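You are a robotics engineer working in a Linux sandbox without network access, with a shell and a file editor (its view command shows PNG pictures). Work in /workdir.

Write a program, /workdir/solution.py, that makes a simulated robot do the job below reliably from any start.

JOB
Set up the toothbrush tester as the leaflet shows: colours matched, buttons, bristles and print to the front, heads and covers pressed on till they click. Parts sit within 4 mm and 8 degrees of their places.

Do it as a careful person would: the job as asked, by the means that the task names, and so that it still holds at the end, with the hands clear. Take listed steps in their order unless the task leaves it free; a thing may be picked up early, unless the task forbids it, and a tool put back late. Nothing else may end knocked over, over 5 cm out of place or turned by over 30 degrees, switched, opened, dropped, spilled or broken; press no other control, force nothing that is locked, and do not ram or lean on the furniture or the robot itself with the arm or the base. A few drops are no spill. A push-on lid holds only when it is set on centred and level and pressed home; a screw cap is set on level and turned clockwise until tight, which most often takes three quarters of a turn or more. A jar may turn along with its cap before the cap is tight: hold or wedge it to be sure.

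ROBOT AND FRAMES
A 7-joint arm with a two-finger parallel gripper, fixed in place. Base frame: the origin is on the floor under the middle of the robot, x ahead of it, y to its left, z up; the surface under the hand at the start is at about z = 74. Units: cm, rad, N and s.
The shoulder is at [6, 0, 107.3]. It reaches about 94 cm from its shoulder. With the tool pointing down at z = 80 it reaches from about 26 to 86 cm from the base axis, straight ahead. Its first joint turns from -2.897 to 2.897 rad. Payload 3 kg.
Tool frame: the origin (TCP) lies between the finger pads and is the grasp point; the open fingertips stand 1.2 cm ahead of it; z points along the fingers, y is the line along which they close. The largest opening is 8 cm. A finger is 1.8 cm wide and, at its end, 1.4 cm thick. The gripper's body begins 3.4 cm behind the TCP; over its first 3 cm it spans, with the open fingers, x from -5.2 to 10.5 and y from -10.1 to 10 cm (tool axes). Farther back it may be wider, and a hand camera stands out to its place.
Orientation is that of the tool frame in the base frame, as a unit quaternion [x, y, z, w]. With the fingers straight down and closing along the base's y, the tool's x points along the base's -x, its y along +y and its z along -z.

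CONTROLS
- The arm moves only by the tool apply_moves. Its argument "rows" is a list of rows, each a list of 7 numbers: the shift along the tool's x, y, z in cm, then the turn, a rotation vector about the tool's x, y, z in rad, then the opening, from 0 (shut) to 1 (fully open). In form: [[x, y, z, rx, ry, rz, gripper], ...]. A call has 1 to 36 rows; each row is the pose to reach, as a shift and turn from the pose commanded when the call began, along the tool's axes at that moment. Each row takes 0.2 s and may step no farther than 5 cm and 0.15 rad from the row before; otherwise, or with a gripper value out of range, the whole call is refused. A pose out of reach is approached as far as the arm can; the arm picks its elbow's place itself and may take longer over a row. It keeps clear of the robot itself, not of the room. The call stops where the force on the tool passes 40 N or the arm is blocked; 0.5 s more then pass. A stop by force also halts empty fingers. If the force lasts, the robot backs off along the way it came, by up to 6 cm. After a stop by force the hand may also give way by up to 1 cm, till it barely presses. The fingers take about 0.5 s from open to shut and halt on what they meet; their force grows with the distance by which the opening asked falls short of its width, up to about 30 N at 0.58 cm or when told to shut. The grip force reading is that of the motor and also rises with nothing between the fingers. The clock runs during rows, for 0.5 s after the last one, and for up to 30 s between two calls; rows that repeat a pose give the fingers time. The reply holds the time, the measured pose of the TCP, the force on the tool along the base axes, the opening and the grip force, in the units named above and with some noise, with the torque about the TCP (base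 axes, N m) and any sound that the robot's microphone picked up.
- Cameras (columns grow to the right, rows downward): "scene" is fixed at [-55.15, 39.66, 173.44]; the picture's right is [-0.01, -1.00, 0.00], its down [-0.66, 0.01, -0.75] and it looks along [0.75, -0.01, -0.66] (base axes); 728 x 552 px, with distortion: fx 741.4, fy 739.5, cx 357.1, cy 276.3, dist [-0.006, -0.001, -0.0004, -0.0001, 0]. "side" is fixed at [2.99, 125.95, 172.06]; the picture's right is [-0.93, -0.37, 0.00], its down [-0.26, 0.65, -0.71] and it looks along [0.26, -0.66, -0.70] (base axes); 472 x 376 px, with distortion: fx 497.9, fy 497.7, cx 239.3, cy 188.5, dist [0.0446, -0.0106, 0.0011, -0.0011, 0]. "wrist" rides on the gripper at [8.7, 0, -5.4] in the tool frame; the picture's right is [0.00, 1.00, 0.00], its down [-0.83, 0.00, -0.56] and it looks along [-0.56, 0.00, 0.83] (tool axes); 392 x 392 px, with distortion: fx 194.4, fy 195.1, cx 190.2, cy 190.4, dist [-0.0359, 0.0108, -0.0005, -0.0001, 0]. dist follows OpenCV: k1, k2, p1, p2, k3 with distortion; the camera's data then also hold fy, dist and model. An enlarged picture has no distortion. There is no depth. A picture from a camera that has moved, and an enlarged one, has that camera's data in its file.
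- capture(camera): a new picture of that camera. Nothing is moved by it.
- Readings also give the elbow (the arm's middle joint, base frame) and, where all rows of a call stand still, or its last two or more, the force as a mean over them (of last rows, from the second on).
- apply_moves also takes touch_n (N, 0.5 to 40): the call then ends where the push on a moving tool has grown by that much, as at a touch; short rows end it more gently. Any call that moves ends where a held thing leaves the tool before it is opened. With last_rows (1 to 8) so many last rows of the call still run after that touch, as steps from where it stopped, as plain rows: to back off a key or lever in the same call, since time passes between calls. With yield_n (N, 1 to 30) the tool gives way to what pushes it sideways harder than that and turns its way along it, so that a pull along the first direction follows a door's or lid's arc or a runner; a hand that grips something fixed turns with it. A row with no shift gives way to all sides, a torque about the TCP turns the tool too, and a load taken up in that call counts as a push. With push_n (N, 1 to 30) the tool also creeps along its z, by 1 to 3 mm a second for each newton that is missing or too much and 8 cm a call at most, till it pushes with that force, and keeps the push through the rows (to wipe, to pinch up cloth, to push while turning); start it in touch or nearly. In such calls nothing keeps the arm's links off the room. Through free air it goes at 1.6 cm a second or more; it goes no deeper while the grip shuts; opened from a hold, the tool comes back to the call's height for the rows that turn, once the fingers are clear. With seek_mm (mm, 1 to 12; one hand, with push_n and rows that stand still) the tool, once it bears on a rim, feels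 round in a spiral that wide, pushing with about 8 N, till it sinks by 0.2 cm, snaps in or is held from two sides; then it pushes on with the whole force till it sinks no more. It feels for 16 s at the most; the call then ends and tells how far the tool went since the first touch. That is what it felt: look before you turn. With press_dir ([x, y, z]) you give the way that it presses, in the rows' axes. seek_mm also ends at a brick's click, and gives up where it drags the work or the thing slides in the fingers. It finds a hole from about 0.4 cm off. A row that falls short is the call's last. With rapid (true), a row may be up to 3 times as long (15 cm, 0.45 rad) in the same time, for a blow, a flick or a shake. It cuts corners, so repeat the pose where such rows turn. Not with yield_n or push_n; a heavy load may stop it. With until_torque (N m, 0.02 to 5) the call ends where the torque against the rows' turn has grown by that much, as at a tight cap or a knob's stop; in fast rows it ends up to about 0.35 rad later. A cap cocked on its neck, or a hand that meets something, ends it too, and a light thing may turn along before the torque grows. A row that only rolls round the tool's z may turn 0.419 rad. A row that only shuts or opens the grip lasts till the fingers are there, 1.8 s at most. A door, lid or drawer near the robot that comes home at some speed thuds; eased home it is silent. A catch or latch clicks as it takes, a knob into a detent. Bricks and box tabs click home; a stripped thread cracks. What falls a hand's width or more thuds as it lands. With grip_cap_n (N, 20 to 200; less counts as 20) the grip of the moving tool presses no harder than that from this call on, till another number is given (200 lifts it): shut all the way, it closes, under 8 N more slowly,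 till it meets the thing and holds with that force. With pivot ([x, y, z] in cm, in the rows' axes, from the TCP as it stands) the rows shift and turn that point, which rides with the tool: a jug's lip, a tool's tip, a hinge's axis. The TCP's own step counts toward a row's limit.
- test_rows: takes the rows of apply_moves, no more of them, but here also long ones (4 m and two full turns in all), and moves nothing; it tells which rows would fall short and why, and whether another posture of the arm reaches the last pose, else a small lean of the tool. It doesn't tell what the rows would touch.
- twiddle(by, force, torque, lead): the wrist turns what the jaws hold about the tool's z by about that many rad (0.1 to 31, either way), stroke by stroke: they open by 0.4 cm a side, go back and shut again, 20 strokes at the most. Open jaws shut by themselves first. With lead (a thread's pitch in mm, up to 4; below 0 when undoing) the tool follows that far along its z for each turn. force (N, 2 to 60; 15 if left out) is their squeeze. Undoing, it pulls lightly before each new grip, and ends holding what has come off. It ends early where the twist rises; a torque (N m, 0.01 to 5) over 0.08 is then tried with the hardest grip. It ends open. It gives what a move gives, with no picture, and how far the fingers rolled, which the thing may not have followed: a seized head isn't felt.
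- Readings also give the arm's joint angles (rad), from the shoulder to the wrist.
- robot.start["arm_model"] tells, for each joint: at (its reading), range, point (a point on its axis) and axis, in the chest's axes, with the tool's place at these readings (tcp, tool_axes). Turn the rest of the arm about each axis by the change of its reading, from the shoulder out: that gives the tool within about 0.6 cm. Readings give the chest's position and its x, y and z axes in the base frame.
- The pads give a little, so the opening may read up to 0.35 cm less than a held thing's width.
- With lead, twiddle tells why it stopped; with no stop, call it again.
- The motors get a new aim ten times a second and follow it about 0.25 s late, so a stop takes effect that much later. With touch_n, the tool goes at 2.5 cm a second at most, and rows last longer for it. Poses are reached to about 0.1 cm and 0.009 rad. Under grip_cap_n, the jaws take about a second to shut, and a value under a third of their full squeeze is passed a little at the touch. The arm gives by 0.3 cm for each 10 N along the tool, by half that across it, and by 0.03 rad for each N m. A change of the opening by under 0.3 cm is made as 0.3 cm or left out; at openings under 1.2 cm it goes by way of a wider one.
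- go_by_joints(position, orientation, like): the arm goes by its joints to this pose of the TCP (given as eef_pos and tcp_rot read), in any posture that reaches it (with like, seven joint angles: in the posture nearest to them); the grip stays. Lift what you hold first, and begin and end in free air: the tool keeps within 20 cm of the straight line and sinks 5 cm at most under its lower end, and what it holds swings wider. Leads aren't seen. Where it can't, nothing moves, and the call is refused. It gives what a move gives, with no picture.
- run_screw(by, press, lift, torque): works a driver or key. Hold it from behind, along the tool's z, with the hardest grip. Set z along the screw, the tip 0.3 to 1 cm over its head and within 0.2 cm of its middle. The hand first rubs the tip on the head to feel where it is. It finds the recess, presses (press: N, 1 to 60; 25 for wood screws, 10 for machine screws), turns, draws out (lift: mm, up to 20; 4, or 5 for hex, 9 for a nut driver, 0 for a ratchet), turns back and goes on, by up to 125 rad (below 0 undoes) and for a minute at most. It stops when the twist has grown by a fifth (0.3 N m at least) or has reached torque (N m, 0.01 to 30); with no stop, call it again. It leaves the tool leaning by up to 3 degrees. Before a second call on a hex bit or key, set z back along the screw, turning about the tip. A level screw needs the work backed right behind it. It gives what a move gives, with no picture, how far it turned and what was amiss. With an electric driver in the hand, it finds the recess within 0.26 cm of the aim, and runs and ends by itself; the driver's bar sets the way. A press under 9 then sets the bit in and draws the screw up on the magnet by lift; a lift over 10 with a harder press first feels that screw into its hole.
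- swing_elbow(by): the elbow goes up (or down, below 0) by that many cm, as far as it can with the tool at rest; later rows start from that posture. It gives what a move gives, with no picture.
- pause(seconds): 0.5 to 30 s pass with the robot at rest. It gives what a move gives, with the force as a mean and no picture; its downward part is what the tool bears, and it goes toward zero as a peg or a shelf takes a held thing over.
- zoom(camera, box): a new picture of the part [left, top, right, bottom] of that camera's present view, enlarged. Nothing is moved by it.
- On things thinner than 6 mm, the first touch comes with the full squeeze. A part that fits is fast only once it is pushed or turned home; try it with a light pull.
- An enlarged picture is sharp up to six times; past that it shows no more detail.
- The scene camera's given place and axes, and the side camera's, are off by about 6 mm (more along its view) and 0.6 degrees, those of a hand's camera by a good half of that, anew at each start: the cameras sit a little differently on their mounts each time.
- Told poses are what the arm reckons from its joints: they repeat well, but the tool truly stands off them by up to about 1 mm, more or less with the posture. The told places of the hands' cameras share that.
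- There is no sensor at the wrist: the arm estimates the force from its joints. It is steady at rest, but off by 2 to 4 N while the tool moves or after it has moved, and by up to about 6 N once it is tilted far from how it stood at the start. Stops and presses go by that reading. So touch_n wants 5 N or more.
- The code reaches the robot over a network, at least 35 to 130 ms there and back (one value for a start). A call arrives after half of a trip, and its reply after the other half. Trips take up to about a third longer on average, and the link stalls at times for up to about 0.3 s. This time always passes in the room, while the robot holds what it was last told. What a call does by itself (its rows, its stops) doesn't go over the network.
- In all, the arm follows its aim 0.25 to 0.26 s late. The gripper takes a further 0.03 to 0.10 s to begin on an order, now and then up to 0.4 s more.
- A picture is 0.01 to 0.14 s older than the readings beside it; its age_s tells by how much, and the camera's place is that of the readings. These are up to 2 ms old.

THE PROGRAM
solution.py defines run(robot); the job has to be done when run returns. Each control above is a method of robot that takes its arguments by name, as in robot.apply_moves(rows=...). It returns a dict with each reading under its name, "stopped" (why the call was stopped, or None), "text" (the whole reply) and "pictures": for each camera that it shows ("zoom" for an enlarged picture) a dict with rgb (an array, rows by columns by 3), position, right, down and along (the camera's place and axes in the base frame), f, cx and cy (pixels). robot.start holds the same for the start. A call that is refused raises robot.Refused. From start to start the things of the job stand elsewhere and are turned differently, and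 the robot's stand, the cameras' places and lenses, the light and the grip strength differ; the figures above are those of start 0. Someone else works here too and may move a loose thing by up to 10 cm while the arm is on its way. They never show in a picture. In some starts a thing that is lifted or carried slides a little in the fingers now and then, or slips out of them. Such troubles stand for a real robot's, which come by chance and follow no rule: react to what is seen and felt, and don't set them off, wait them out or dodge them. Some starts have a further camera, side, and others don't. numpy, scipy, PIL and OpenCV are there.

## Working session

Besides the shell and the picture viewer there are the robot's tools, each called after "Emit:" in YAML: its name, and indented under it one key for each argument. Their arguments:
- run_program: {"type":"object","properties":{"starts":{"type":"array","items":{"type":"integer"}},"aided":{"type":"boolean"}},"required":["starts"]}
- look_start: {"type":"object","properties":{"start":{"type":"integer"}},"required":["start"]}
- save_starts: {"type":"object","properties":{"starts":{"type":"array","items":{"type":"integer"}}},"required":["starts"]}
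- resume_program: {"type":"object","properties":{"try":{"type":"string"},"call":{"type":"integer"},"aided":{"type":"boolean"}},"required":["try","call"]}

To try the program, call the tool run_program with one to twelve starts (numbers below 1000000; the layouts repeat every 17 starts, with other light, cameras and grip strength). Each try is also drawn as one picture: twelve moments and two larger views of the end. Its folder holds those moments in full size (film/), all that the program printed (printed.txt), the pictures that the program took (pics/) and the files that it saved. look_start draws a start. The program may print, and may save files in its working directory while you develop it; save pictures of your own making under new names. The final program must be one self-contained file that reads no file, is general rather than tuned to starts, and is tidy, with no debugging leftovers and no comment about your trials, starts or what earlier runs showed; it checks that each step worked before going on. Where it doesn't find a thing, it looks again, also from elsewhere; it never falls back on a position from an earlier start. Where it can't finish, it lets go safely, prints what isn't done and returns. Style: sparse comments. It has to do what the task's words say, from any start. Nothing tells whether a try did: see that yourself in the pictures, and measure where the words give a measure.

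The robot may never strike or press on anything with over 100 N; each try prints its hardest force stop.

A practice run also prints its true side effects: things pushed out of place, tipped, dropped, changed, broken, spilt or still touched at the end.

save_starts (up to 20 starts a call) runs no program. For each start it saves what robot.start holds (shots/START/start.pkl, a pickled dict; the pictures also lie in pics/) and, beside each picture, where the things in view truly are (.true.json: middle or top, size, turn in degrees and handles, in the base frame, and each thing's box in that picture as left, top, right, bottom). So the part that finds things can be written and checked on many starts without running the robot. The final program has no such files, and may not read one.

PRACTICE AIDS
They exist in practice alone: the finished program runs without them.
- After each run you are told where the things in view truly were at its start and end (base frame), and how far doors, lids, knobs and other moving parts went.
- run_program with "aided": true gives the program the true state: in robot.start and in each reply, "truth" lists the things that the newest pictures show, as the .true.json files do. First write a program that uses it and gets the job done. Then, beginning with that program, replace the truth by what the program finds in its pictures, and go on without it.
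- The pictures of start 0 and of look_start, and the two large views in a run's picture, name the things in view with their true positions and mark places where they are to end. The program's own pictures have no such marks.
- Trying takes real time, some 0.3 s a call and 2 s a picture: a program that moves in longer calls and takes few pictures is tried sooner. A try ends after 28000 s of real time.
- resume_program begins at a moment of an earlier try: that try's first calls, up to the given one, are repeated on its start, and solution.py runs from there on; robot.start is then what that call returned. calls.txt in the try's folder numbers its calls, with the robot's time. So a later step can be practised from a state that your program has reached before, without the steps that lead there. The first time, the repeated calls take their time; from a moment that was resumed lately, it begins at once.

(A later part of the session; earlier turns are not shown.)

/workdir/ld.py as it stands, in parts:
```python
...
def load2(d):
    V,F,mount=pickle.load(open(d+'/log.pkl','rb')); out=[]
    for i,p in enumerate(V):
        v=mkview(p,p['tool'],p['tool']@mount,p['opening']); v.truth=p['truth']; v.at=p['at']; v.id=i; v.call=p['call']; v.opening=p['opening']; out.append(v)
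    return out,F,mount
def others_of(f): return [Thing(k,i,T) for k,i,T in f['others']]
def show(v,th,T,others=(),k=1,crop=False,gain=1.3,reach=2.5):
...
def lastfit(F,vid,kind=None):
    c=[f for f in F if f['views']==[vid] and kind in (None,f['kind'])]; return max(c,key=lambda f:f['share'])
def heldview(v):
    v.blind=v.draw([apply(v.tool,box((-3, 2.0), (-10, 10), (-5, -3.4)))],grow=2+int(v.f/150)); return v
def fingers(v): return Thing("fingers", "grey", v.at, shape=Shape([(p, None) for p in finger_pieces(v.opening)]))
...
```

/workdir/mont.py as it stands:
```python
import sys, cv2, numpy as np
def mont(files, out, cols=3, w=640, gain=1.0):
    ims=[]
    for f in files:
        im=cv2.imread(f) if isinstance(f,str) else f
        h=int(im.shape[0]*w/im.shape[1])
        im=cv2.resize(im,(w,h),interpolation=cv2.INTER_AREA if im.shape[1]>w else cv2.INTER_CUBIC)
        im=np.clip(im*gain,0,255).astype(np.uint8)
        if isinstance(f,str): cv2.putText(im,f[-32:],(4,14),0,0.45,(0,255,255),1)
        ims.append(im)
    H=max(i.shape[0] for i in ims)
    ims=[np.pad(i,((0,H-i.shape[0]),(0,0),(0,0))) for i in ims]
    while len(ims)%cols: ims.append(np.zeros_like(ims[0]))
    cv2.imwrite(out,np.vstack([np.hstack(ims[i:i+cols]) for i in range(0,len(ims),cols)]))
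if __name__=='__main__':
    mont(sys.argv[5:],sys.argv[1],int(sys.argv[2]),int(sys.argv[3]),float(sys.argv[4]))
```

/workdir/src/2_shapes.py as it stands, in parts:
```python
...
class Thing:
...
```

Emit:
run_program:
  starts: [250,251,252,253,254,255,256,257]
  aided: true

```text
start 250: the program ran to its end; ended at 794 s after 465 calls; force stops 0; side effects: none; picture: runs/027_start250/film.png
truly, at the start (base frame, cm): brush cradle middle [8.6, 60.2, 75.6], turned -11.0 degrees; teal toothbrush handle middle [24.8, 52.4, 82.0], turned -34.0 degrees; brush cradle middle [22.6, 41.5, 75.6], turned -147.0 degrees; pink toothbrush handle middle [30.0, 48.9, 82.0], turned -34.0 degrees; brush cradle middle [33.7, 22.7, 75.6], turned 13.0 degrees; black toothbrush handle middle [19.7, 55.8, 82.0], turned -34.0 degrees; back card middle [72.0, 18.5, 81.4], turned -33.0 degrees; teal brush head middle [64.4, 7.9, 78.7], turned -56.0 degrees; teal head cover middle [53.4, 5.5, 75.0], turned -33.0 degrees; pink brush head middle [58.3, 17.0, 78.7], turned -56.0 degrees; pink head cover middle [45.2, 10.1, 75.0], turned -9.0 degrees; black brush head middle [61.4, 12.5, 78.7], turned -56.0 degrees; black head cover middle [52.4, 22.3, 75.0], turned -22.0 degrees; head holder middle [61.4, 12.5, 75.3], turned -56.0 degrees
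truly, at the end (base frame, cm): brush cradle middle [48.1, 30.1, 77.9], turned -45.0 degrees; teal toothbrush handle middle [37.1, 41.0, 85.9], turned -45.0 degrees; brush cradle middle [37.1, 41.1, 77.9], turned -45.0 degrees; pink toothbrush handle middle [42.6, 35.6, 85.9], turned -45.0 degrees; brush cradle middle [42.6, 35.6, 77.9], turned -45.0 degrees; black toothbrush handle middle [48.2, 30.1, 85.9], turned -45.0 degrees; back card middle [46.9, 39.8, 82.2], turned -45.0 degrees; teal brush head middle [37.0, 41.0, 95.0], turned -62.0 degrees; teal head cover middle [36.9, 40.9, 97.6], turned -63.0 degrees; pink brush head middle [42.5, 35.5, 95.0], turned -45.0 degrees; pink head cover middle [42.4, 35.4, 97.6], turned 44.0 degrees; black brush head middle [48.1, 30.0, 95.0], turned -45.0 degrees; black head cover middle [48.0, 29.9, 97.6], turned 135.0 degrees; tester plinth middle [43.5, 36.4, 75.5], turned -45.0 degrees; leaflet middle [57.6, 63.2, 87.3], turned -63.0 degrees; handle holder middle [24.8, 52.4, 75.7], turned -34.0 degrees

start 251: the program ran to its end; ended at 1095 s after 625 calls; force stops 0; side effects: none; picture: runs/027_start251/film.png
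truly, at the start (base frame, cm): brush cradle middle [18.6, 55.4, 75.6], turned -180.0 degrees; teal toothbrush handle middle [41.3, 63.8, 82.0], turned -45.0 degrees; brush cradle middle [18.2, 65.6, 75.6], turned -47.0 degrees; pink toothbrush handle middle [45.7, 59.4, 82.0], turned -45.0 degrees; brush cradle middle [56.9, 53.8, 75.6], turned -109.0 degrees; black toothbrush handle middle [36.9, 68.2, 82.0], turned -45.0 degrees; back card middle [81.7, 27.2, 81.4], turned -73.0 degrees; teal brush head middle [72.4, 16.8, 78.7], turned -49.0 degrees; teal head cover middle [54.0, 12.2, 75.0], turned -79.0 degrees; pink brush head middle [65.1, 25.0, 78.7], turned -49.0 degrees; pink head cover middle [64.2, 2.7, 75.0], turned -16.0 degrees; black brush head middle [68.7, 20.9, 78.7], turned -49.0 degrees; black head cover middle [56.2, 24.3, 75.0], turned -25.0 degrees; tester plinth middle [54.1, 40.0, 75.5], turned -45.0 degrees; head holder middle [68.8, 21.0, 75.3], turned -49.0 degrees
truly, at the end (base frame, cm): brush cradle middle [58.8, 33.6, 77.9], turned 135.0 degrees; teal toothbrush handle middle [47.7, 44.6, 85.9], turned -45.0 degrees; brush cradle middle [53.3, 39.1, 77.9], turned -45.0 degrees; pink toothbrush handle middle [53.3, 39.1, 85.9], turned -45.0 degrees; brush cradle middle [47.8, 44.6, 77.9], turned 135.0 degrees; black toothbrush handle middle [58.8, 33.6, 85.9], turned -45.0 degrees; back card middle [71.0, 23.3, 77.0], turned -73.0 degrees; teal brush head middle [47.7, 44.6, 95.0], turned -45.0 degrees; teal head cover middle [47.5, 44.4, 97.6], turned -135.0 degrees; pink brush head middle [53.2, 39.1, 95.0], turned -45.0 degrees; pink head cover middle [53.1, 38.9, 97.6], turned -45.0 degrees; black brush head middle [58.8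, 33.5, 95.0], turned -45.0 degrees; black head cover middle [58.6, 33.4, 97.6], turned -45.0 degrees; head holder middle [68.8, 21.0, 75.3], turned -49.0 degrees

start 252: the program ran to its end; ended at 1160 s after 643 calls; force stops 0; side effects: none; picture: runs/027_start252/film.png
truly, at the start (base frame, cm): brush cradle middle [38.2, -11.8, 75.6], turned -19.0 degrees; teal toothbrush handle middle [48.2, -26.5, 82.0], turned -171.0 degrees; brush cradle middle [40.2, -50.4, 75.6], turned -151.0 degrees; pink toothbrush handle middle [42.1, -27.4, 82.0], turned -171.0 degrees; brush cradle middle [48.3, -45.6, 75.6], turned -121.0 degrees; black toothbrush handle middle [54.3, -25.5, 82.0], turned -171.0 degrees; back card middle [16.1, -66.5, 81.4], turned -126.0 degrees; teal brush head middle [1.8, -60.2, 78.7], turned -150.0 degrees; teal head cover middle [-0.2, -51.4, 75.0], turned -169.0 degrees; pink brush head middle [11.3, -54.8, 78.7], turned -150.0 degrees; pink head cover middle [-1.3, -67.2, 75.0], turned -145.0 degrees; black brush head middle [6.6, -57.5, 78.7], turned -150.0 degrees; black head cover middle [10.3, -37.7, 75.0], turned -126.0 degrees; handle holder middle [48.2, -26.5, 75.7], turned -171.0 degrees; tester plinth middle [29.4, -43.5, 75.5], turned -135.0 degrees
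truly, at the end (base frame, cm): brush cradle middle [23.0, -48.2, 77.9], turned -135.0 degrees; teal toothbrush handle middle [34.0, -37.2, 85.9], turned -135.0 degrees; brush cradle middle [28.5, -42.7, 77.9], turned 45.0 degrees; pink toothbrush handle middle [28.5, -42.7, 85.9], turned -135.0 degrees; brush cradle middle [34.0, -37.1, 77.9], turned -135.0 degrees; black toothbrush handle middle [23.0, -48.2, 85.9], turned -135.0 degrees; back card middle [32.4, -46.6, 82.2], turned -135.0 degrees; teal brush head middle [33.9, -37.1, 95.0], turned -135.0 degrees; teal head cover middle [33.8, -36.9, 97.6], turned -45.0 degrees; pink brush head middle [28.4, -42.6, 95.0], turned -135.0 degrees; pink head cover middle [28.3, -42.5, 97.6], turned -135.0 degrees; black brush head middle [22.9, -48.2, 95.0], turned -134.0 degrees; black head cover middle [22.8, -48.0, 97.6], turned -44.0 degrees; tester plinth middle [29.4, -43.5, 75.5], turned -135.0 degrees; leaflet middle [46.0, -74.5, 87.3], turned -125.0 degrees; poster holder middle [16.1, -66.5, 75.3], turned -126.0 degrees

start 253: the program ran to its end; ended at 1241 s after 688 calls; force stops 0; side effects: none; picture: runs/027_start253/film.png
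truly, at the start (base frame, cm): brush cradle middle [19.3, 59.6, 75.6], turned -54.0 degrees; teal toothbrush handle middle [28.8, 66.9, 82.0], turned -40.0 degrees; brush cradle middle [38.4, 69.6, 75.6], turned 24.0 degrees; pink toothbrush handle middle [33.6, 63.0, 82.0], turned -40.0 degrees; brush cradle middle [26.1, 48.5, 75.6], turned 124.0 degrees; black toothbrush handle middle [24.1, 70.9, 82.0], turned -40.0 degrees; back card middle [73.9, 28.1, 81.4], turned -54.0 degrees; teal brush head middle [66.6, 22.0, 78.7], turned -42.0 degrees; teal head cover middle [53.1, 18.6, 75.0], turned 141.0 degrees; pink brush head middle [58.4, 29.3, 78.7], turned -42.0 degrees; pink head cover middle [70.6, 17.6, 75.0], turned -30.0 degrees; black brush head middle [62.5, 25.7, 78.7], turned -42.0 degrees; black head cover middle [48.3, 19.5, 75.0], turned -69.0 degrees
truly, at the end (base frame, cm): brush cradle middle [46.2, 46.2, 77.9], turned -45.0 degrees; teal toothbrush handle middle [40.7, 51.8, 85.9], turned -45.0 degrees; brush cradle middle [51.7, 40.7, 77.9], turned 135.0 degrees; pink toothbrush handle middle [46.2, 46.2, 85.9], turned -45.0 degrees; brush cradle middle [40.7, 51.7, 77.9], turned -45.0 degrees; black toothbrush handle middle [51.8, 40.7, 85.9], turned -45.0 degrees; back card middle [65.2, 22.9, 76.7], turned -53.0 degrees; teal brush head middle [40.6, 51.7, 95.0], turned -45.0 degrees; teal head cover middle [40.4, 51.6, 97.6], turned 45.0 degrees; pink brush head middle [46.1, 46.1, 95.0], turned -45.0 degrees; pink head cover middle [46.0, 46.0, 97.6], turned -46.0 degrees; black brush head middle [51.7, 40.6, 95.0], turned -45.0 degrees; black head cover middle [51.6, 40.5, 97.6], turned -136.0 degrees; head holder middle [62.5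, 25.7, 75.3], turned -42.0 degrees

start 254: the program ran to its end; ended at 806 s after 461 calls; force stops 0; side effects: none; picture: runs/027_start254/film.png
truly, at the start (base frame, cm): brush cradle middle [21.7, 56.8, 75.6], turned -38.0 degrees; teal toothbrush handle middle [32.6, 61.2, 82.0], turned -39.0 degrees; brush cradle middle [57.8, 52.1, 75.6], turned 178.0 degrees; pink toothbrush handle middle [37.4, 57.3, 82.0], turned -39.0 degrees; brush cradle middle [37.6, 35.4, 75.6], turned 85.0 degrees; black toothbrush handle middle [27.7, 65.0, 82.0], turned -39.0 degrees; back card middle [78.1, 34.9, 81.4], turned -42.0 degrees; teal brush head middle [72.3, 16.9, 78.7], turned -28.0 degrees; teal head cover middle [53.8, 24.7, 75.0], turned -90.0 degrees; pink brush head middle [62.7, 22.2, 78.7], turned -28.0 degrees; pink head cover middle [62.0, 12.6, 75.0], turned -71.0 degrees; black brush head middle [67.5, 19.5, 78.7], turned -28.0 degrees; black head cover middle [43.2, 24.8, 75.0], turned -18.0 degrees
truly, at the end (base frame, cm): brush cradle middle [55.3, 37.1, 77.9], turned -45.0 degrees; teal toothbrush handle middle [44.2, 48.1, 85.9], turned -45.0 degrees; brush cradle middle [44.2, 48.2, 77.9], turned 135.0 degrees; pink toothbrush handle middle [49.8, 42.6, 85.9], turned -46.0 degrees; brush cradle middle [49.7, 42.6, 77.9], turned 135.0 degrees; black toothbrush handle middle [55.3, 37.1, 85.9], turned -45.0 degrees; back card middle [53.6, 46.6, 82.2], turned -45.0 degrees; teal brush head middle [44.1, 48.1, 95.0], turned -46.0 degrees; teal head cover middle [44.0, 47.9, 97.6], turned -135.0 degrees; pink brush head middle [49.7, 42.5, 95.0], turned -45.0 degrees; pink head cover middle [49.6, 42.4, 97.6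], turned 45.0 degrees; black brush head middle [55.2, 37.1, 95.0], turned -45.0 degrees; black head cover middle [55.1, 36.9, 97.6], turned -45.0 degrees; tester plinth middle [50.6, 43.5, 75.5], turned -45.0 degrees; leaflet middle [79.3, 61.0, 87.3], turned -42.0 degrees; poster holder middle [78.1, 34.9, 75.3], turned -42.0 degrees

start 255: the program ran to its end; ended at 1088 s after 635 calls; force stops 0; side effects: none; picture: runs/027_start255/film.png
truly, at the start (base frame, cm): brush cradle middle [19.9, 72.7, 75.6], turned 100.0 degrees; teal toothbrush handle middle [16.9, 53.7, 82.0], turned -41.0 degrees; brush cradle middle [27.2, 28.5, 75.6], turned -135.0 degrees; pink toothbrush handle middle [21.6, 49.6, 82.0], turned -41.0 degrees; brush cradle middle [14.1, 39.4, 75.6], turned -120.0 degrees; black toothbrush handle middle [12.2, 57.8, 82.0], turned -41.0 degrees; back card middle [68.6, 30.7, 81.4], turned -39.0 degrees; teal brush head middle [58.0, 12.2, 78.7], turned -44.0 degrees; teal head cover middle [49.8, 9.8, 75.0], turned 73.0 degrees; pink brush head middle [50.0, 19.8, 78.7], turned -44.0 degrees; pink head cover middle [62.7, 8.4, 75.0], turned -60.0 degrees; black brush head middle [54.0, 16.0, 78.7], turned -44.0 degrees; black head cover middle [36.6, 16.0, 75.0], turned -72.0 degrees; tester plinth middle [39.9, 40.0, 75.5], turned -45.0 degrees; handle holder middle [16.9, 53.7, 75.7], turned -41.0 degrees; head holder middle [54.1, 16.1, 75.3], turned -44.0 degrees
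truly, at the end (base frame, cm): brush cradle middle [39.1, 39.2, 77.9], turned -45.0 degrees; teal toothbrush handle middle [33.5, 44.7, 85.9], turned -45.0 degrees; brush cradle middle [33.6, 44.7, 77.9], turned -45.0 degrees; pink toothbrush handle middle [39.1, 39.2, 85.9], turned -45.0 degrees; brush cradle middle [44.6, 33.6, 77.9], turned 135.0 degrees; black toothbrush handle middle [44.6, 33.7, 85.9], turned -45.0 degrees; back card middle [38.2, 56.0, 76.0], turned -45.0 degrees; teal brush head middle [33.5, 44.6, 95.0], turned -46.0 degrees; teal head cover middle [33.3, 44.5, 97.6], turned 45.0 degrees; pink brush head middle [39.0, 39.1, 95.0], turned -45.0 degrees; pink head cover middle [38.9, 39.0, 97.6], turned 45.0 degrees; black brush head middle [44.6, 33.6, 95.0], turned -46.0 degrees; black head cover middle [44.4, 33.5, 97.6], turned -46.0 degrees; head holder middle [54.1, 16.0, 75.3], turned -43.0 degrees; poster holder middle [68.6, 30.7, 75.3], turned -39.0 degrees

start 256: the program ran to its end; ended at 1013 s after 560 calls; force stops 0; side effects: none; picture: runs/027_start256/film.png
truly, at the start (base frame, cm): brush cradle middle [26.0, 39.2, 75.6], turned 178.0 degrees; teal toothbrush handle middle [25.7, 72.6, 82.0], turned -65.0 degrees; brush cradle middle [32.7, 31.5, 75.6], turned -11.0 degrees; pink toothbrush handle middle [28.3, 67.0, 82.0], turned -65.0 degrees; brush cradle middle [5.8, 75.8, 75.6], turned 61.0 degrees; black toothbrush handle middle [23.0, 78.2, 82.0], turned -65.0 degrees; back card middle [64.8, 40.4, 81.4], turned -42.0 degrees; teal brush head middle [55.1, 22.0, 78.7], turned -56.0 degrees; teal head cover middle [47.9, 19.5, 75.0], turned -46.0 degrees; pink brush head middle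 [49.0, 31.2, 78.7], turned -56.0 degrees; pink head cover middle [45.7, 14.4, 75.0], turned -27.0 degrees; black brush head middle [52.1, 26.6, 78.7], turned -56.0 degrees; black head cover middle [41.2, 22.1, 75.0], turned -47.0 degrees; head holder middle [52.1, 26.7, 75.3], turned -56.0 degrees
truly, at the end (base frame, cm): brush cradle middle [33.6, 51.7, 77.9], turned 135.0 degrees; teal toothbrush handle middle [33.6, 51.7, 85.9], turned -45.0 degrees; brush cradle middle [39.1, 46.2, 77.9], turned -45.0 degrees; pink toothbrush handle middle [39.1, 46.3, 85.9], turned -45.0 degrees; brush cradle middle [44.6, 40.7, 77.9], turned -45.0 degrees; black toothbrush handle middle [44.7, 40.7, 85.9], turned -45.0 degrees; back card middle [43.0, 50.1, 82.2], turned -45.0 degrees; teal brush head middle [33.5, 51.6, 95.0], turned -45.0 degrees; teal head cover middle [33.4, 51.5, 97.6], turned -135.0 degrees; pink brush head middle [39.0, 46.2, 95.0], turned -45.0 degrees; pink head cover middle [38.9, 46.0, 97.6], turned -45.0 degrees; black brush head middle [44.6, 40.6, 95.0], turned -45.0 degrees; black head cover middle [44.5, 40.5, 97.6], turned 135.0 degrees; tester plinth middle [40.0, 47.0, 75.5], turned -45.0 degrees; leaflet middle [62.0, 71.1, 87.3], turned -55.0 degrees; poster holder middle [64.8, 40.3, 75.3], turned -42.0 degrees

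start 257: the program ran to its end; ended at 1026 s after 573 calls; force stops 0; side effects: none; picture: runs/027_start257/film.png
truly, at the start (base frame, cm): brush cradle middle [30.2, 21.1, 75.6], turned -73.0 degrees; teal toothbrush handle middle [16.1, 48.9, 82.0], turned -43.0 degrees; brush cradle middle [15.3, 39.0, 75.6], turned -44.0 degrees; pink toothbrush handle middle [20.7, 44.7, 82.0], turned -43.0 degrees; brush cradle middle [30.7, 60.2, 75.6], turned 50.0 degrees; black toothbrush handle middle [11.6, 53.1, 82.0], turned -43.0 degrees; back card middle [71.0, 19.3, 81.4], turned -37.0 degrees; teal brush head middle [56.5, 4.6, 78.7], turned -48.0 degrees; teal head cover middle [45.7, 2.5, 75.0], turned -43.0 degrees; pink brush head middle [49.1, 12.7, 78.7], turned -48.0 degrees; pink head cover middle [56.7, 13.7, 75.0], turned -10.0 degrees; black brush head middle [52.8, 8.6, 78.7], turned -48.0 degrees; black head cover middle [38.4, 6.6, 75.0], turned -34.0 degrees; head holder middle [52.9, 8.7, 75.3], turned -48.0 degrees; poster holder middle [71.0, 19.3, 75.3], turned -37.0 degrees
truly, at the end (base frame, cm): brush cradle middle [39.1, 32.1, 77.9], turned -45.0 degrees; teal toothbrush handle middle [33.6, 37.5, 85.9], turned -45.0 degrees; brush cradle middle [44.6, 26.5, 77.9], turned -45.0 degrees; pink toothbrush handle middle [39.1, 32.1, 85.9], turned -45.0 degrees; brush cradle middle [33.6, 37.6, 77.9], turned 135.0 degrees; black toothbrush handle middle [44.6, 26.5, 85.9], turned -45.0 degrees; back card middle [43.2, 36.2, 82.2], turned -45.0 degrees; teal brush head middle [33.5, 37.5, 95.0], turned -45.0 degrees; teal head cover middle [33.4, 37.3, 97.6], turned -135.0 degrees; pink brush head middle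 [39.0, 32.1, 95.0], turned -44.0 degrees; pink head cover middle [38.9, 31.9, 97.6], turned 45.0 degrees; black brush head middle [44.5, 26.4, 95.0], turned -45.0 degrees; black head cover middle [44.4, 26.3, 97.6], turned 136.0 degrees; tester plinth middle [39.9, 32.9, 75.5], turned -45.0 degrees; leaflet middle [54.6, 63.7, 87.3], turned -37.0 degrees; handle holder middle [16.1, 48.8, 75.7], turned -42.0 degrees
```

```bash
cd /workdir; for s in 250 251 252 253 254 255 256 257; do echo "== $s"; sed -n '/TAKE card/,$p' runs/027_start$s/out.txt | grep -v "TOUCH\|^  held True\|push_n" | cut -c1-170 | head -22; done
```

```text
== 250
TAKE card call 376 t 604.5
  examined err [-0.1  -0.06 -0.05] yaw -0.7 tilt 0.1/0 up [ 0. -0.  1.] uv [32.8  7.5  7.4] share 1.00 v117
  sight card True err [-0.3   0.04 -0.05] yaw -0.5 tilt 0.1/0 share 0.98 v118
FORCED DROP card h 5 at uv [32.5  7.5  5.7]
  grasp [ 9.05  0.   12.97] yaw 0 lean 0.00 opening 0.0 share 1.00 v118
the card slipped out
SURVEY call 390
  stock  share 1.00 v123
TAKE card call 410 t 672.9
  examined err [-0.07  0.04 -0.12] yaw -0.5 tilt 0.7/1 up [ 0.   -0.01  1.  ] uv [32.8  7.6  7.3] share 0.95 v126
  sight card True err [-0.4   0.15 -0.12] yaw -0.5 tilt 0.7/1 share 0.98 v127
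  grasp [ 8.98  0.   12.95] yaw 0 lean 0.00 opening 0.3 share 0.98 v127
SET_DOWN card call 427 t 712.2
REGRIP card call 434 t 732.9
MOUNT_CARD card call 439 t 741.8
  sight plinth True err [-0.05  0.04  0.15] yaw -0.3 tilt 0.0/0 share 0.96 v132
  held False op 0.3 slip [ 0.01  0.08 -0.01] [-0.15  0.02 -0.32] err [-0.12 -0.08  0.04] yaw 0.1 tilt 7.3/7 share 0.88 v133
  sight plinth True err [-0.13  0.11  0.08] yaw -0.2 tilt 0.0/0 share 0.90 v134
  CONFIRMED card err [-0.02 -0.01 -0.09] yaw -0.1 tilt 2.4/2 share 0.95 v137
the tester is set up
END calls 465 t 793.7 done 13
== 251
TAKE card call 339 t 531.4
  examined err [-0.02 -0.04 -0.04] yaw -0.0 tilt 0.1/0 up [ 0. -0.  1.] uv [28.6 10.4  7.4] share 0.98 v102
  sight card True err [-0.02  0.02 -0.04] yaw -0.1 tilt 0.1/0 share 0.91 v103
   !! poster holder [81.8, 27.2, 75.3] -73.0 -> [79.8, 26.6, 75.4] -74.0 tilt 1 uv [27.7  8.7  1.5]
  grasp [ 9.01  0.   12.97] yaw 0 lean 0.00 opening 0.31 share 0.98 v103
SET_DOWN card call 356 t 566.1
FORCED DROP card h 7 at uv [26.8  7.2  8.3]
the card slipped out
SURVEY call 360
  stock card err [-0.57 -0.4  -0.98] yaw 178.0 tilt 74.5/90 share 1.00 v109
TAKE card call 378 t 605.5
  examined err [-0.02 -0.08 -0.04] yaw 0.1 tilt 89.0/90 up [-0.01  1.    0.02] uv [23.8  0.1  3. ] share 1.00 v112
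FREE card call 386 t 624.3
there is no way to slide the card to the table's edge
SURVEY call 386
  stock  share 1.00 v117
TAKE card call 405 t 658.0
  examined err [-0.03 -0.08 -0.02] yaw 0.0 tilt 89.1/90 up [-0.01  1.    0.02] uv [23.8  0.1  3. ] share 1.00 v120
FREE card call 413 t 677.0
there is no way to slide the card to the table's edge
SURVEY call 413
  stock card err [-0.63 -0.35 -0.98] yaw 178.0 tilt 74.5/90 share 1.00 v125
== 252
TAKE card call 394 t 643.8
  examined err [ 0.02  0.05 -0.  ] yaw 0.0 tilt 0.1/0 up [ 0. -0.  1.] uv [25.6  6.8  7.4] share 0.99 v110
  sight card True err [ 0.03  0.06 -0.  ] yaw 0.1 tilt 0.1/0 share 1.00 v111
  grasp [ 8.91  0.   12.96] yaw 0 lean 0.00 opening 0.29 share 1.00 v111
SET_DOWN card call 408 t 674.4
FORCED DROP card h 7 at uv [-39.   -9.   25.6]
   [412] {} uv [-30.4 -11.3  19. ] F [-0.6, -0.3, 0.7] op 0.0  thud
the card slipped out
SURVEY call 412
  stock card err [-0.34  0.58  0.06] yaw -180.0 tilt 90.0/90 share 1.00 v117
TAKE card call 431 t 718.0
  examined err [0.02 0.09 0.1 ] yaw 0.1 tilt 89.5/90 up [0.   1.   0.01] uv [-39.3 -16.3   0.2] share 0.99 v120
FREE card call 442 t 743.5
   !! back card [45.6, -4.2, 74.1] -150.0 -> [45.2, -2.8, 74.1] -164.0 tilt 90 uv [-40.  -17.5   0.1]
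   !! back card [45.2, -2.8, 74.1] -164.0 -> [43.9, -1.3, 74.1] -177.0 tilt 90 uv [-40.1 -19.5   0.1]
  examined err [-0.02  0.01  0.07] yaw -0.4 tilt 89.7/90 up [-0.  1.  0.] uv [-40.1 -19.6   0.2] share 1.00 v123
FREE card call 459 t 779.6
  examined err [-0.02  0.06  0.01] yaw 0.4 tilt 89.8/90 up [-0.  1.  0.] uv [-40.1 -19.6   0.1] share 1.00 v126
FREE card call 475 t 812.3
  examined err [-0.04  0.1   0.04] yaw 0.0 tilt 89.8/90 up [-0.  1.  0.] uv [-40.  -19.6   0.2] share 1.00 v129
FREE card call 491 t 844.7
  examined err [ 0.01  0.09 -0.  ] yaw -0.1 tilt 89.8/90 up [-0.  1.  0.] uv [-40.  -19.6   0.1] share 1.00 v132
== 253
TAKE card call 419 t 713.2
  examined err [-0.01  0.02  0.01] yaw 0.3 tilt 0.1/0 up [ 0. -0.  1.] uv [32.4  5.6  7.4] share 1.00 v122
  sight card True err [-0.05  0.01  0.01] yaw 0.2 tilt 0.1/0 share 0.97 v123
  grasp [ 9.    0.   12.95] yaw 0 lean 0.01 opening 0.32 share 1.00 v123
SET_DOWN card call 434 t 744.2
FORCED DROP card h 7 at uv [30.3  2.   7.5]
the card slipped out
SURVEY call 437
  stock  share 0.96 v129
TAKE card call 454 t 779.7
  examined err [ 0.    0.1  -0.06] yaw 0.0 tilt 106.1/106 up [-0.06  0.96 -0.28] uv [29.9 -4.1  2.6] share 1.00 v132
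FREE card call 462 t 797.9
there is no way to slide the card to the table's edge
SURVEY call 462
  stock  share 0.94 v137
TAKE card call 480 t 829.8
  examined err [ 0.    0.09 -0.05] yaw 0.0 tilt 106.1/106 up [-0.06  0.96 -0.28] uv [29.9 -4.1  2.6] share 1.00 v140
FREE card call 488 t 847.9
there is no way to slide the card to the table's edge
SURVEY call 488
  stock  share 0.95 v145
TAKE card call 506 t 879.8
== 254
TAKE card call 375 t 598.8
  examined err [-0.03 -0.03  0.08] yaw 0.3 tilt 0.1/0 up [0. 0. 1.] uv [25.6 13.4  7.4] share 0.96 v113
  sight card True err [0.03 0.03 0.08] yaw 0.3 tilt 0.1/0 share 1.00 v114
FORCED DROP card h 5 at uv [25.6 13.5  5.7]
  grasp [-8.95  0.   13.  ] yaw 0 lean 0.01 opening 0.0 share 1.00 v114
the card slipped out
SURVEY call 389
  stock  share 0.96 v119
TAKE card call 408 t 675.0
  examined err [ 0.04 -0.07  0.1 ] yaw 0.4 tilt 0.6/1 up [-0.   -0.01  1.  ] uv [25.5 13.5  7.4] share 1.00 v122
  sight card True err [ 0.1  -0.01  0.1 ] yaw 0.4 tilt 0.6/1 share 1.00 v123
  grasp [-9.    0.   12.96] yaw 0 lean 0.00 opening 0.29 share 1.00 v123
SET_DOWN card call 426 t 728.0
  held False op 0.29 slip [-0.   -0.03  0.01] [-0.07 -0.02 -0.22] err [ 0.11 -0.03  0.15] yaw 0.2 tilt 0.1/0 share 0.82 v125
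REGRIP card call 432 t 748.8
  limbs gap 27.3 dev 1.3 q [ 1.41  0.85  0.21  1.38 -0.56  1.84 -0.35]
MOUNT_CARD card call 437 t 757.7
  sight plinth True err [-0.04  0.    0.22] yaw -0.1 tilt 0.0/0 share 0.93 v128
  sight plinth True err [-0.04  0.03  0.22] yaw -0.1 tilt 0.0/0 share 0.96 v130
  CONFIRMED card err [ 0.04 -0.04 -0.03] yaw 0.0 tilt 2.2/2 share 0.98 v133
the tester is set up
END calls 461 t 805.6 done 13
== 255
TAKE card call 348 t 556.6
  examined err [ 0.02 -0.03 -0.1 ] yaw 0.1 tilt 0.2/0 up [ 0. -0.  1.] uv [26.8 13.7  7.4] share 0.99 v102
  sight card True err [-0.14  0.06 -0.1 ] yaw 0.2 tilt 0.2/0 share 0.98 v103
  grasp [ 8.98  0.   13.05] yaw 0 lean 0.00 opening 0.3 share 0.99 v103
SET_DOWN card call 363 t 588.6
REGRIP card call 368 t 605.6
MOUNT_CARD card call 373 t 614.6
FORCED DROP card h 0 at uv [-0.3  4.6 28.8]
   [374] {} uv [10.1  4.5 40.5] F [-2.0, 0.0, 0.7] op 0.0  thud
the card slipped out
SURVEY call 376
  stock card err [0.69 0.76 0.02] yaw -180.0 tilt 74.5/105 share 1.00 v111
TAKE card call 395 t 659.5
  examined err [ 0.1  -0.05  0.05] yaw -0.2 tilt 106.0/105 up [ 0.   -0.96 -0.28] uv [-12.5  10.    2.1] share 0.99 v114
FREE card call 404 t 679.6
there is no way to slide the card to the table's edge
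SURVEY call 404
  stock card err [0.69 0.76 0.02] yaw 0.0 tilt 74.5/105 share 1.00 v119
TAKE card call 424 t 710.7
  examined err [ 0.1  -0.03  0.05] yaw -0.2 tilt 105.9/105 up [ 0.   -0.96 -0.27] uv [-12.5  10.    2.1] share 1.00 v122
FREE card call 433 t 731.1
there is no way to slide the card to the table's edge
== 256
TAKE card call 405 t 661.3
  examined err [-0.02 -0.03  0.01] yaw 0.0 tilt 0.0/0 up [0. 0. 1.] uv [22.3 12.8  7.4] share 0.99 v116
  sight card True err [-0.05 -0.07  0.01] yaw 0.1 tilt 0.0/0 share 1.00 v117
  grasp [ 9.02  0.   13.  ] yaw 0 lean 0.00 opening 0.3 share 1.00 v117
SET_DOWN card call 420 t 691.4
FORCED DROP card h 7 at uv [22.3 12.8  8.4]
the card slipped out
SURVEY call 423
  stock  share 0.98 v123
TAKE card call 442 t 732.9
  examined err [-0.07 -0.   -0.03] yaw -0.0 tilt 0.7/1 up [ 0.   -0.01  1.  ] uv [22.3 12.9  7.4] share 0.99 v126
  sight card True err [-0.17  0.07 -0.03] yaw 0.0 tilt 0.7/1 share 1.00 v127
  grasp [ 9.07  0.   13.07] yaw 0 lean 0.00 opening 0.3 share 1.00 v127
SET_DOWN card call 458 t 768.7
   [463] {'touch_n': 9} uv [-15.4 -15.7  17.4] F [2.7, 0.3, 1.9] op 0.0 in row 4: the held thing left the tool 
the card slipped out
SURVEY call 465
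  stock card err [-0.59 -0.82  0.06] yaw -180.0 tilt 90.0/90 share 1.00 v134
TAKE card call 483 t 819.6
  examined err [-0.03  0.02  0.07] yaw 0.1 tilt 90.6/90 up [ 0.   -1.   -0.01] uv [-24.4 -10.4   0.2] share 1.00 v137
FREE card call 491 t 840.2
   !! back card [15.4, 56.9, 74.1] -30.0 -> [14.9, 55.9, 74.1] -17.0 tilt 90 uv [-24.  -11.4   0.1]
== 257
TAKE card call 388 t 631.9
  examined err [-0.03  0.07  0.  ] yaw -0.0 tilt 0.1/0 up [ 0. -0.  1.] uv [31.6 12.3  7.4] share 1.00 v112
  sight card True err [-0.14  0.1   0.  ] yaw 0.1 tilt 0.1/0 share 1.00 v113
   [403] {} uv [40.4 13.5 17.4] F [-1.3, -1.9, 0.4] op 0.0 in row 6: the held thing left the tool 
  grasp [ 8.93  0.   13.  ] yaw 0 lean 0.01 opening 0.0 share 1.00 v113
the card slipped out
SURVEY call 403
  stock  share 0.97 v118
TAKE card call 422 t 699.0
  examined err [-0.04  0.01 -0.02] yaw 0.0 tilt 1.1/1 up [0.   0.02 1.  ] uv [31.8 12.2  7.3] share 1.00 v121
  sight card True err [-0.17  0.02 -0.02] yaw 0.2 tilt 1.1/1 share 1.00 v122
  grasp [ 8.96  0.   13.  ] yaw 0 lean 0.00 opening 0.3 share 1.00 v122
SET_DOWN card call 440 t 741.0
REGRIP card call 446 t 757.6
  limbs gap 5.5 dev 1.8 q [ 0.46  0.66  0.38  1.83  0.78  1.14 -2.33]
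MOUNT_CARD card call 451 t 766.6
FORCED DROP card h 10 at uv [-23.9   9.1  10.5]
the card slipped out
SURVEY call 454
  stock card err [-0.45 -0.95  0.06] yaw 6.0 tilt 90.0/90 share 1.00 v130
TAKE card call 474 t 808.0
  examined err [-0.04  0.07  0.12] yaw 0.3 tilt 90.3/90 up [-0.   -1.   -0.01] uv [-25.6  11.9   0.2] share 1.00 v133
```

```bash
cd /workdir; grep -n -A22 "TAKE teal head" runs/027_start250/out.txt | cut -c1-200
```

```text
83:TAKE teal head call 171 t 268.8
84-  sight teal head True err [-0.03  0.   -0.05] yaw 0.0 tilt 0.0/0 share 0.99 v57
85-  grasp [-0.    0.    4.86] yaw -90 lean 0.01 opening 0.82 share 0.99 v57
86-  held True op 0.82 slip [ 0.07  0.07 -0.05] [ 1.07 -0.44  0.24] err [-0.12 -0.02 -0.02] yaw -0.4 tilt 1.3/1 share 0.98 v58
87-MOUNT teal head call 180 t 284.1
88-  held True op 0.78 slip [-0.12  0.11  0.61] [ 0.39 -1.47 -2.1 ] err [ 0.05  0.17 -0.37] yaw 16.1 tilt 1.3/2 share 0.75 v59
89-  sight teal handle True err [-0.04  0.02 -0.04] yaw 0.4 tilt 0.0/0 share 0.93 v60
90-  held True op 0.78 slip [-0.12  0.11  0.61] [ 0.29 -1.46 -2.24] err [ 0.05  0.09 -0.3 ] yaw 17.2 tilt 0.1/1 share 0.72 v61
91-  sight teal handle True err [-0.03 -0.02 -0.04] yaw 0.5 tilt 0.0/0 share 0.92 v62
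92-   [189] {'touch_n': 11} uv [-7.6 -1.2 23.2] F [-1.1, -0.4, 4.2] op 0.78 in row 23: TOUCH 
93-   [194] {} uv [-7.6 -1.1 22.7] F [-1.9, 1.3, 12.5] op 0.78  snap
94-  push True F [-1.9  1.3 12.5] short -0.28 
95-  sight teal head True err [ 0.05 -0.05 -0.07] yaw 17.6 tilt 0.6/1 share 0.54 v63
96-  CONFIRMED teal head err [ 0.05 -0.05 -0.07] yaw 17.6 tilt 0.6/1 share 0.54 v63
97-TAKE pink head call 198 t 311.9
98-  sight pink head True err [-0.07  0.02 -0.04] yaw -0.2 tilt 0.0/0 share 0.99 v64
99-  grasp [ 0.   -0.03  4.96] yaw -90 lean 0.00 opening 0.8 share 0.99 v64
100-  held True op 0.8 slip [ 0.04  0.07 -0.03] [1.66 0.03 0.55] err [-0.1  -0.05 -0.03] yaw -0.6 tilt 1.2/1 share 0.98 v65
101-MOUNT pink head call 207 t 328.3
102-  held True op 0.8 slip [ 0.03  0.07 -0.03] [ 1.55 -0.05  0.19] err [-0.05  0.01 -0.04] yaw 0.3 tilt 0.3/0 share 0.98 v66
103-  sight pink handle True err [-0.05  0.03 -0.01] yaw -0.2 tilt 0.1/0 share 0.97 v67
104-  held True op 0.8 slip [ 0.03  0.07 -0.03] [ 1.56 -0.09  0.01] err [-0.06 -0.08 -0.03] yaw 0.1 tilt 0.1/0 share 0.98 v68
105-  sight pink handle True err [-0.03 -0.01 -0.  ] yaw -0.5 tilt 0.1/0 share 0.99 v69
```

```bash
cd /workdir; cat showlog.py; cat ld.py; cat rs.py
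```

```text
import sys,pickle,cv2,numpy as np
from mont import mont
L=pickle.load(open(sys.argv[1],'rb')); idx=eval(sys.argv[2]); ims=[]
for i in idx:
    im=L[i][1]['rgb'][:,:,::-1].copy(); im=np.clip(im*float(sys.argv[5]),0,255).astype(np.uint8); cv2.putText(im,f'{i} {L[i][0]}',(4,14),0,0.45,(0,255,255),1); ims.append(im)
mont(ims,'v/a.png',int(sys.argv[3]),int(sys.argv[4]))
import glob, pickle, json
exec(''.join(open(f).read() for f in sorted(glob.glob('/workdir/src/[1-8]*.py'))))
from mont import mont
np.set_printoptions(precision=3,suppress=True,linewidth=200)
def mkview(p,tool,cam,opening=8):
    v=View(p,cam,[apply(tool,q) for q in finger_pieces(opening)+[box((-3, 2.0), (-10, 10), (-5, -3.4))]]); v.tool=tool; return v
def load(d):
    out,T,mount=pickle.load(open(d+'/log.pkl','rb'))
    return [(n,mkview(p,tool,cam)) for n,p,tool,cam in out],T,mount
def bgr(v,gain=1.4): return np.clip(v.rgb[:,:,::-1]*gain,0,255).astype(np.uint8).copy()
def truth(s):
    T={}
    for f in glob.glob(f'/workdir/shots/{s%17}/pics/*.true.json'):
        for t in json.load(open(f))['things']: T[(t['name'],tuple(t['centre']))]=t
    return list(T.values())

import os
KIND={'brush cradle':('cradle','white'),'back card':('card','sky'),'tester plinth':('plinth','blue'),'leaflet':('leaflet','white')}
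def tthings(tr):
    out=[]
    for t in tr:
        n=t['name']; w=n.split()
        kind,ink=KIND.get(n) or ((n,'grey') if 'holder' in n else (w[-1],w[0]))
        T=standing(*t['centre'][:2],t['foot_top_z'][0],np.radians(t['yaw']))
        if kind=='head': T=T@pose((0,0.09,0))
        if kind=='leaflet': T=T@pose((0,-9.65,0))
        if not any(o.kind==kind and o.ink==ink and norm(o.T[:3,3]-T[:3,3])<0.5 for o in out): out.append(Thing(kind,ink,T))
    return out
def runtruth(d):
    s=int(d.split('start')[-1]); tr=truth(s)
    if os.path.exists(d+'/truth.pkl'): tr=pickle.load(open(d+'/truth.pkl','rb'))+tr
    return tthings(tr)
RUNS=['runs/009_start8']+[f'runs/010_start{s}' for s in (1,3,6,9,11,12,13,14)]
def overlay(im,v,th,T=None,col=(0,255,255),k=1):
    T=th.T if T is None else T
    for p,n,ink in outline(v,th,T,step=3):
        for q in v.project(apply(T,p)): cv2.circle(im,(int((q[0]+.5)*k),int((q[1]+.5)*k)),0,col,-1)

def load2(d):
    V,F,mount=pickle.load(open(d+'/log.pkl','rb')); out=[]
    for i,p in enumerate(V):
        v=mkview(p,p['tool'],p['tool']@mount,p['opening']); v.truth=p['truth']; v.at=p['at']; v.id=i; v.call=p['call']; v.opening=p['opening']; out.append(v)
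    return out,F,mount
def others_of(f): return [Thing(k,i,T) for k,i,T in f['others']]
def show(v,th,T,others=(),k=1,crop=False,gain=1.3,reach=2.5):
    im=bgr(v,gain); sc=in_front(v,th,T,others); p,n,found,clear=matches(v,th,T,reach,sc); px=v.project(apply(T,p)); o=np.zeros(2)
    if crop:
        q=v.project(th.points(T)); c=(q.min(0)+q.max(0))/2; h=int(np.ptp(q,axis=0).max()/2+8); o=(c-h).astype(int)
        im=cv2.warpAffine(im,np.float32([[1,0,-o[0]],[0,1,-o[1]]]),(2*h,2*h)); k=392/(2*h)
    im=cv2.resize(im,None,fx=k,fy=k,interpolation=cv2.INTER_CUBIC); s=v.scale(th.middle(T))
    for q,f,nn,c in zip(px,found,n,clear):
        ok=c>.3 and abs((f-q)@nn)<1+.012*s
        cv2.circle(im,tuple(((q-o+.5)*k).astype(int)),1,(0,255,255) if ok else (0,0,255),-1)
    cv2.putText(im,f'v{v.id}',(3,12),0,.4,(0,255,0),1)
    return im
def lastfit(F,vid,kind=None):
    c=[f for f in F if f['views']==[vid] and kind in (None,f['kind'])]; return max(c,key=lambda f:f['share'])
def heldview(v):
    v.blind=v.draw([apply(v.tool,box((-3, 2.0), (-10, 10), (-5, -3.4)))],grow=2+int(v.f/150)); return v
def fingers(v): return Thing("fingers", "grey", v.at, shape=Shape([(p, None) for p in finger_pieces(v.opening)]))
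def vtruth(V,kind,ink=None):
    for v in V:
        for k,i,t in v.truth:
            if k==kind and ink in (None,i): return tthings([t])[0]
# rebuild an offline state from a run's logged fit:  from rs import *; j,p=state(run,viewid,kind,ink)
from tp import *
def state(run,vid,kind,ink):
    V,F,m=load2(run); n=int(run.split('start')[-1])%17; j=Fake(n); t=j.table
    f=max([f for f in F if f['views'][-1]==vid and (f['kind'],f['ink'])==(kind,ink)][-8:],key=lambda f:f['share'])
    pool=list(f['others']); p=None
    for th in [t.plinth,t.leaflet,*t.holders.values(),*t.parts]:
        x=[o for o in pool if o[:2]==(th.kind,th.ink)]
        if x: th.T=x[0][2]; pool=[o for o in pool if o is not x[0]]
        elif (th.kind,th.ink)==(kind,ink): p=th
    for q in t.parts: q.done=q is not p and q.base is not None and norm(q.T[:3,3]-j.goal(q)[:3,3])<.6
    p.T=f['T']; p.fallen=True; P=t.plinth.T
    j.arm.at=pose((55*np.cos(j.arm.bearing(P)),55*np.sin(j.arm.bearing(P)),114),down(j.arm.bearing(P)+np.pi)); j.arm.aim=j.arm.at.copy()
    return j,p
def plot(j,fn='v/a.png',k=9):
    im=np.full((50*k,90*k,3),255,np.uint8); P=inverse(j.plinth.T)
    for th in j.table.known():
        for pc in th.pieces():
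            q=apply(P,pc)[:,:2]; cv2.polylines(im,[cv2.convexHull(((q*(1,-1)+(45,25))*k).astype(np.int32))],True,{'teal':(150,150,0),'pink':(150,0,255)}.get(th.ink,(0,0,0)),1)
    cv2.imwrite(fn,im)
```

```bash
cd /workdir; cat > t.py <<'EOF'
from ld import *
V,F,m=load2('runs/027_start250'); ims=[]
for i in (58,59,61,63):
    f=lastfit(F,i,'head'); th=Thing('head',f['ink'],f['T']); v=V[i]
    if i<63: heldview(v)
    ims.append(show(v,th,f['T'],others_of(f)+([fingers(v)] if i<63 else []),crop=True))
    print(i,[ (round(x['share'],2)) for x in F if x['views']==[i]], [t for k,c,t in v.truth if (k,c)==('head','teal')])
mont(ims,'v/a.png',4,392)
EOF
python t.py; cat mont.py
```

```text
58 [0.78, 0.98, 0.61, 0.3, 0.73, 0.52, 0.57, 0.48, 0.36, 0.32] [{'name': 'teal brush head', 'centre': [64.4, 7.9, 84.8], 'size': [1.4, 1.6, 6.9], 'yaw': -56.0, 'tilt': 1, 'foot_top_z': [81.3, 88.2]}]
59 [0.31, 0.5, 0.75, 0.68, 0.62, 0.6, 0.53, 0.44, 0.71, 0.55] [{'name': 'teal brush head', 'centre': [37.1, 41.0, 100.6], 'size': [1.4, 1.6, 6.9], 'yaw': -59.0, 'tilt': 2, 'foot_top_z': [97.1, 104.0]}]
61 [0.72, 0.71, 0.71, 0.53, 0.45, 0.64, 0.41, 0.55, 0.31, 0.34] [{'name': 'teal brush head', 'centre': [36.9, 40.8, 98.2], 'size': [1.4, 1.6, 6.9], 'yaw': -62.0, 'tilt': 1, 'foot_top_z': [94.7, 101.7]}]
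63 [0.54] [{'name': 'teal brush head', 'centre': [37.0, 41.0, 95.0], 'size': [1.4, 1.6, 6.9], 'yaw': -62.0, 'tilt': 1, 'foot_top_z': [91.5, 98.4]}]
import sys, cv2, numpy as np
def mont(files, out, cols=3, w=640, gain=1.0):
    ims=[]
    for f in files:
        im=cv2.imread(f) if isinstance(f,str) else f
        h=int(im.shape[0]*w/im.shape[1])
        im=cv2.resize(im,(w,h),interpolation=cv2.INTER_AREA if im.shape[1]>w else cv2.INTER_CUBIC)
        im=np.clip(im*gain,0,255).astype(np.uint8)
        if isinstance(f,str): cv2.putText(im,f[-32:],(4,14),0,0.45,(0,255,255),1)
        ims.append(im)
    H=max(i.shape[0] for i in ims)
    ims=[np.pad(i,((0,H-i.shape[0]),(0,0),(0,0))) for i in ims]
    while len(ims)%cols: ims.append(np.zeros_like(ims[0]))
    cv2.imwrite(out,np.vstack([np.hstack(ims[i:i+cols]) for i in range(0,len(ims),cols)]))
if __name__=='__main__':
    mont(sys.argv[5:],sys.argv[1],int(sys.argv[2]),int(sys.argv[3]),float(sys.argv[4]))
```

View /workdir/v/a.png

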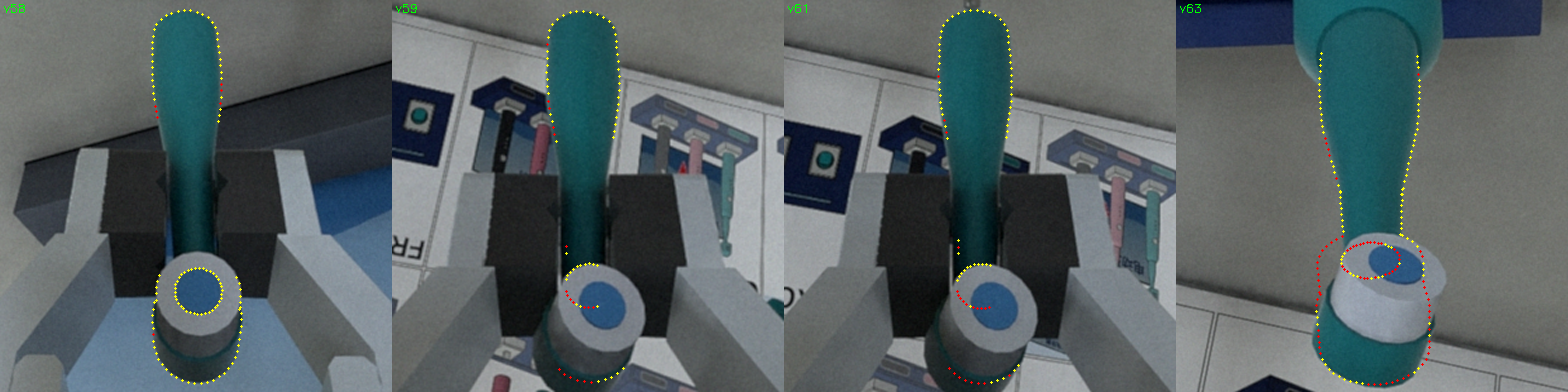

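```bash
cd /workdir; cat th.py; ls runs | tail -40 | tr '\n' ' '
```

```text
from ld import *
import sys,time
rng=np.random.default_rng(0)
for d in sys.argv[1:]:
  V,F,m=load2(glob.glob(f'runs/{d}*')[0]); seen=set()
  for f in F:
    if f['frame'] is None or f['views'][0] in seen: continue
    seen.add(f['views'][0]); v=heldview(V[f['views'][0]]); th=Thing(f['kind'],f['ink']); oth=others_of(f); tool=f['frame']
    g0=inverse(tool)@f['T0']; G=min(GRASPS[th.kind],key=lambda G:norm((g0@G.T)[:3,3])+5*norm(rotvec(g0@G.T))); g=inverse(G.T); t0=time.time()
    r=fit_held(v,th,tool,g,v.opening,oth); ref=r.T; e=inverse(tool)@r.T@G.T; o=[]
    for k in range(6):
        p=pose(rng.normal(0,1,3)*(.25,0,.1)-inverse(tool)[:3,:3]@Z*-rng.uniform(0,.8),turn(Y*rng.normal(0,.1)))
        q=fit_held(v,th,tool,p@g,v.opening,oth); dd=inverse(ref)@q.T; o.append(f'{norm(dd[:3,3]):.2f}/{np.degrees(norm(rotvec(dd))):.1f}/{q.share:.2f}' if norm(dd[:3,3])>.06 else '.')
    print(v.id,th.name,f'{r.share:.2f}',e[:3,3].round(2),np.degrees(rotvec(e)).round(1),*o,f'{time.time()-t0:.1f}s')
022_start183 022_start184 022_start185 023_start201 023_start202 023_start204 023_start205 023_start207 023_start210 023_start213 023_start215 024_start221 024_start222 024_start223 024_start224 024_start225 024_start226 024_start227 024_start228 025_start238 025_start239 025_start240 025_start241 025_start242 025_start243 025_start244 025_start245 025_start246 025_start247 025_start248 025_start249 026_start247 027_start250 027_start251 027_start252 027_start253 027_start254 027_start255 027_start256 027_start257 
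```

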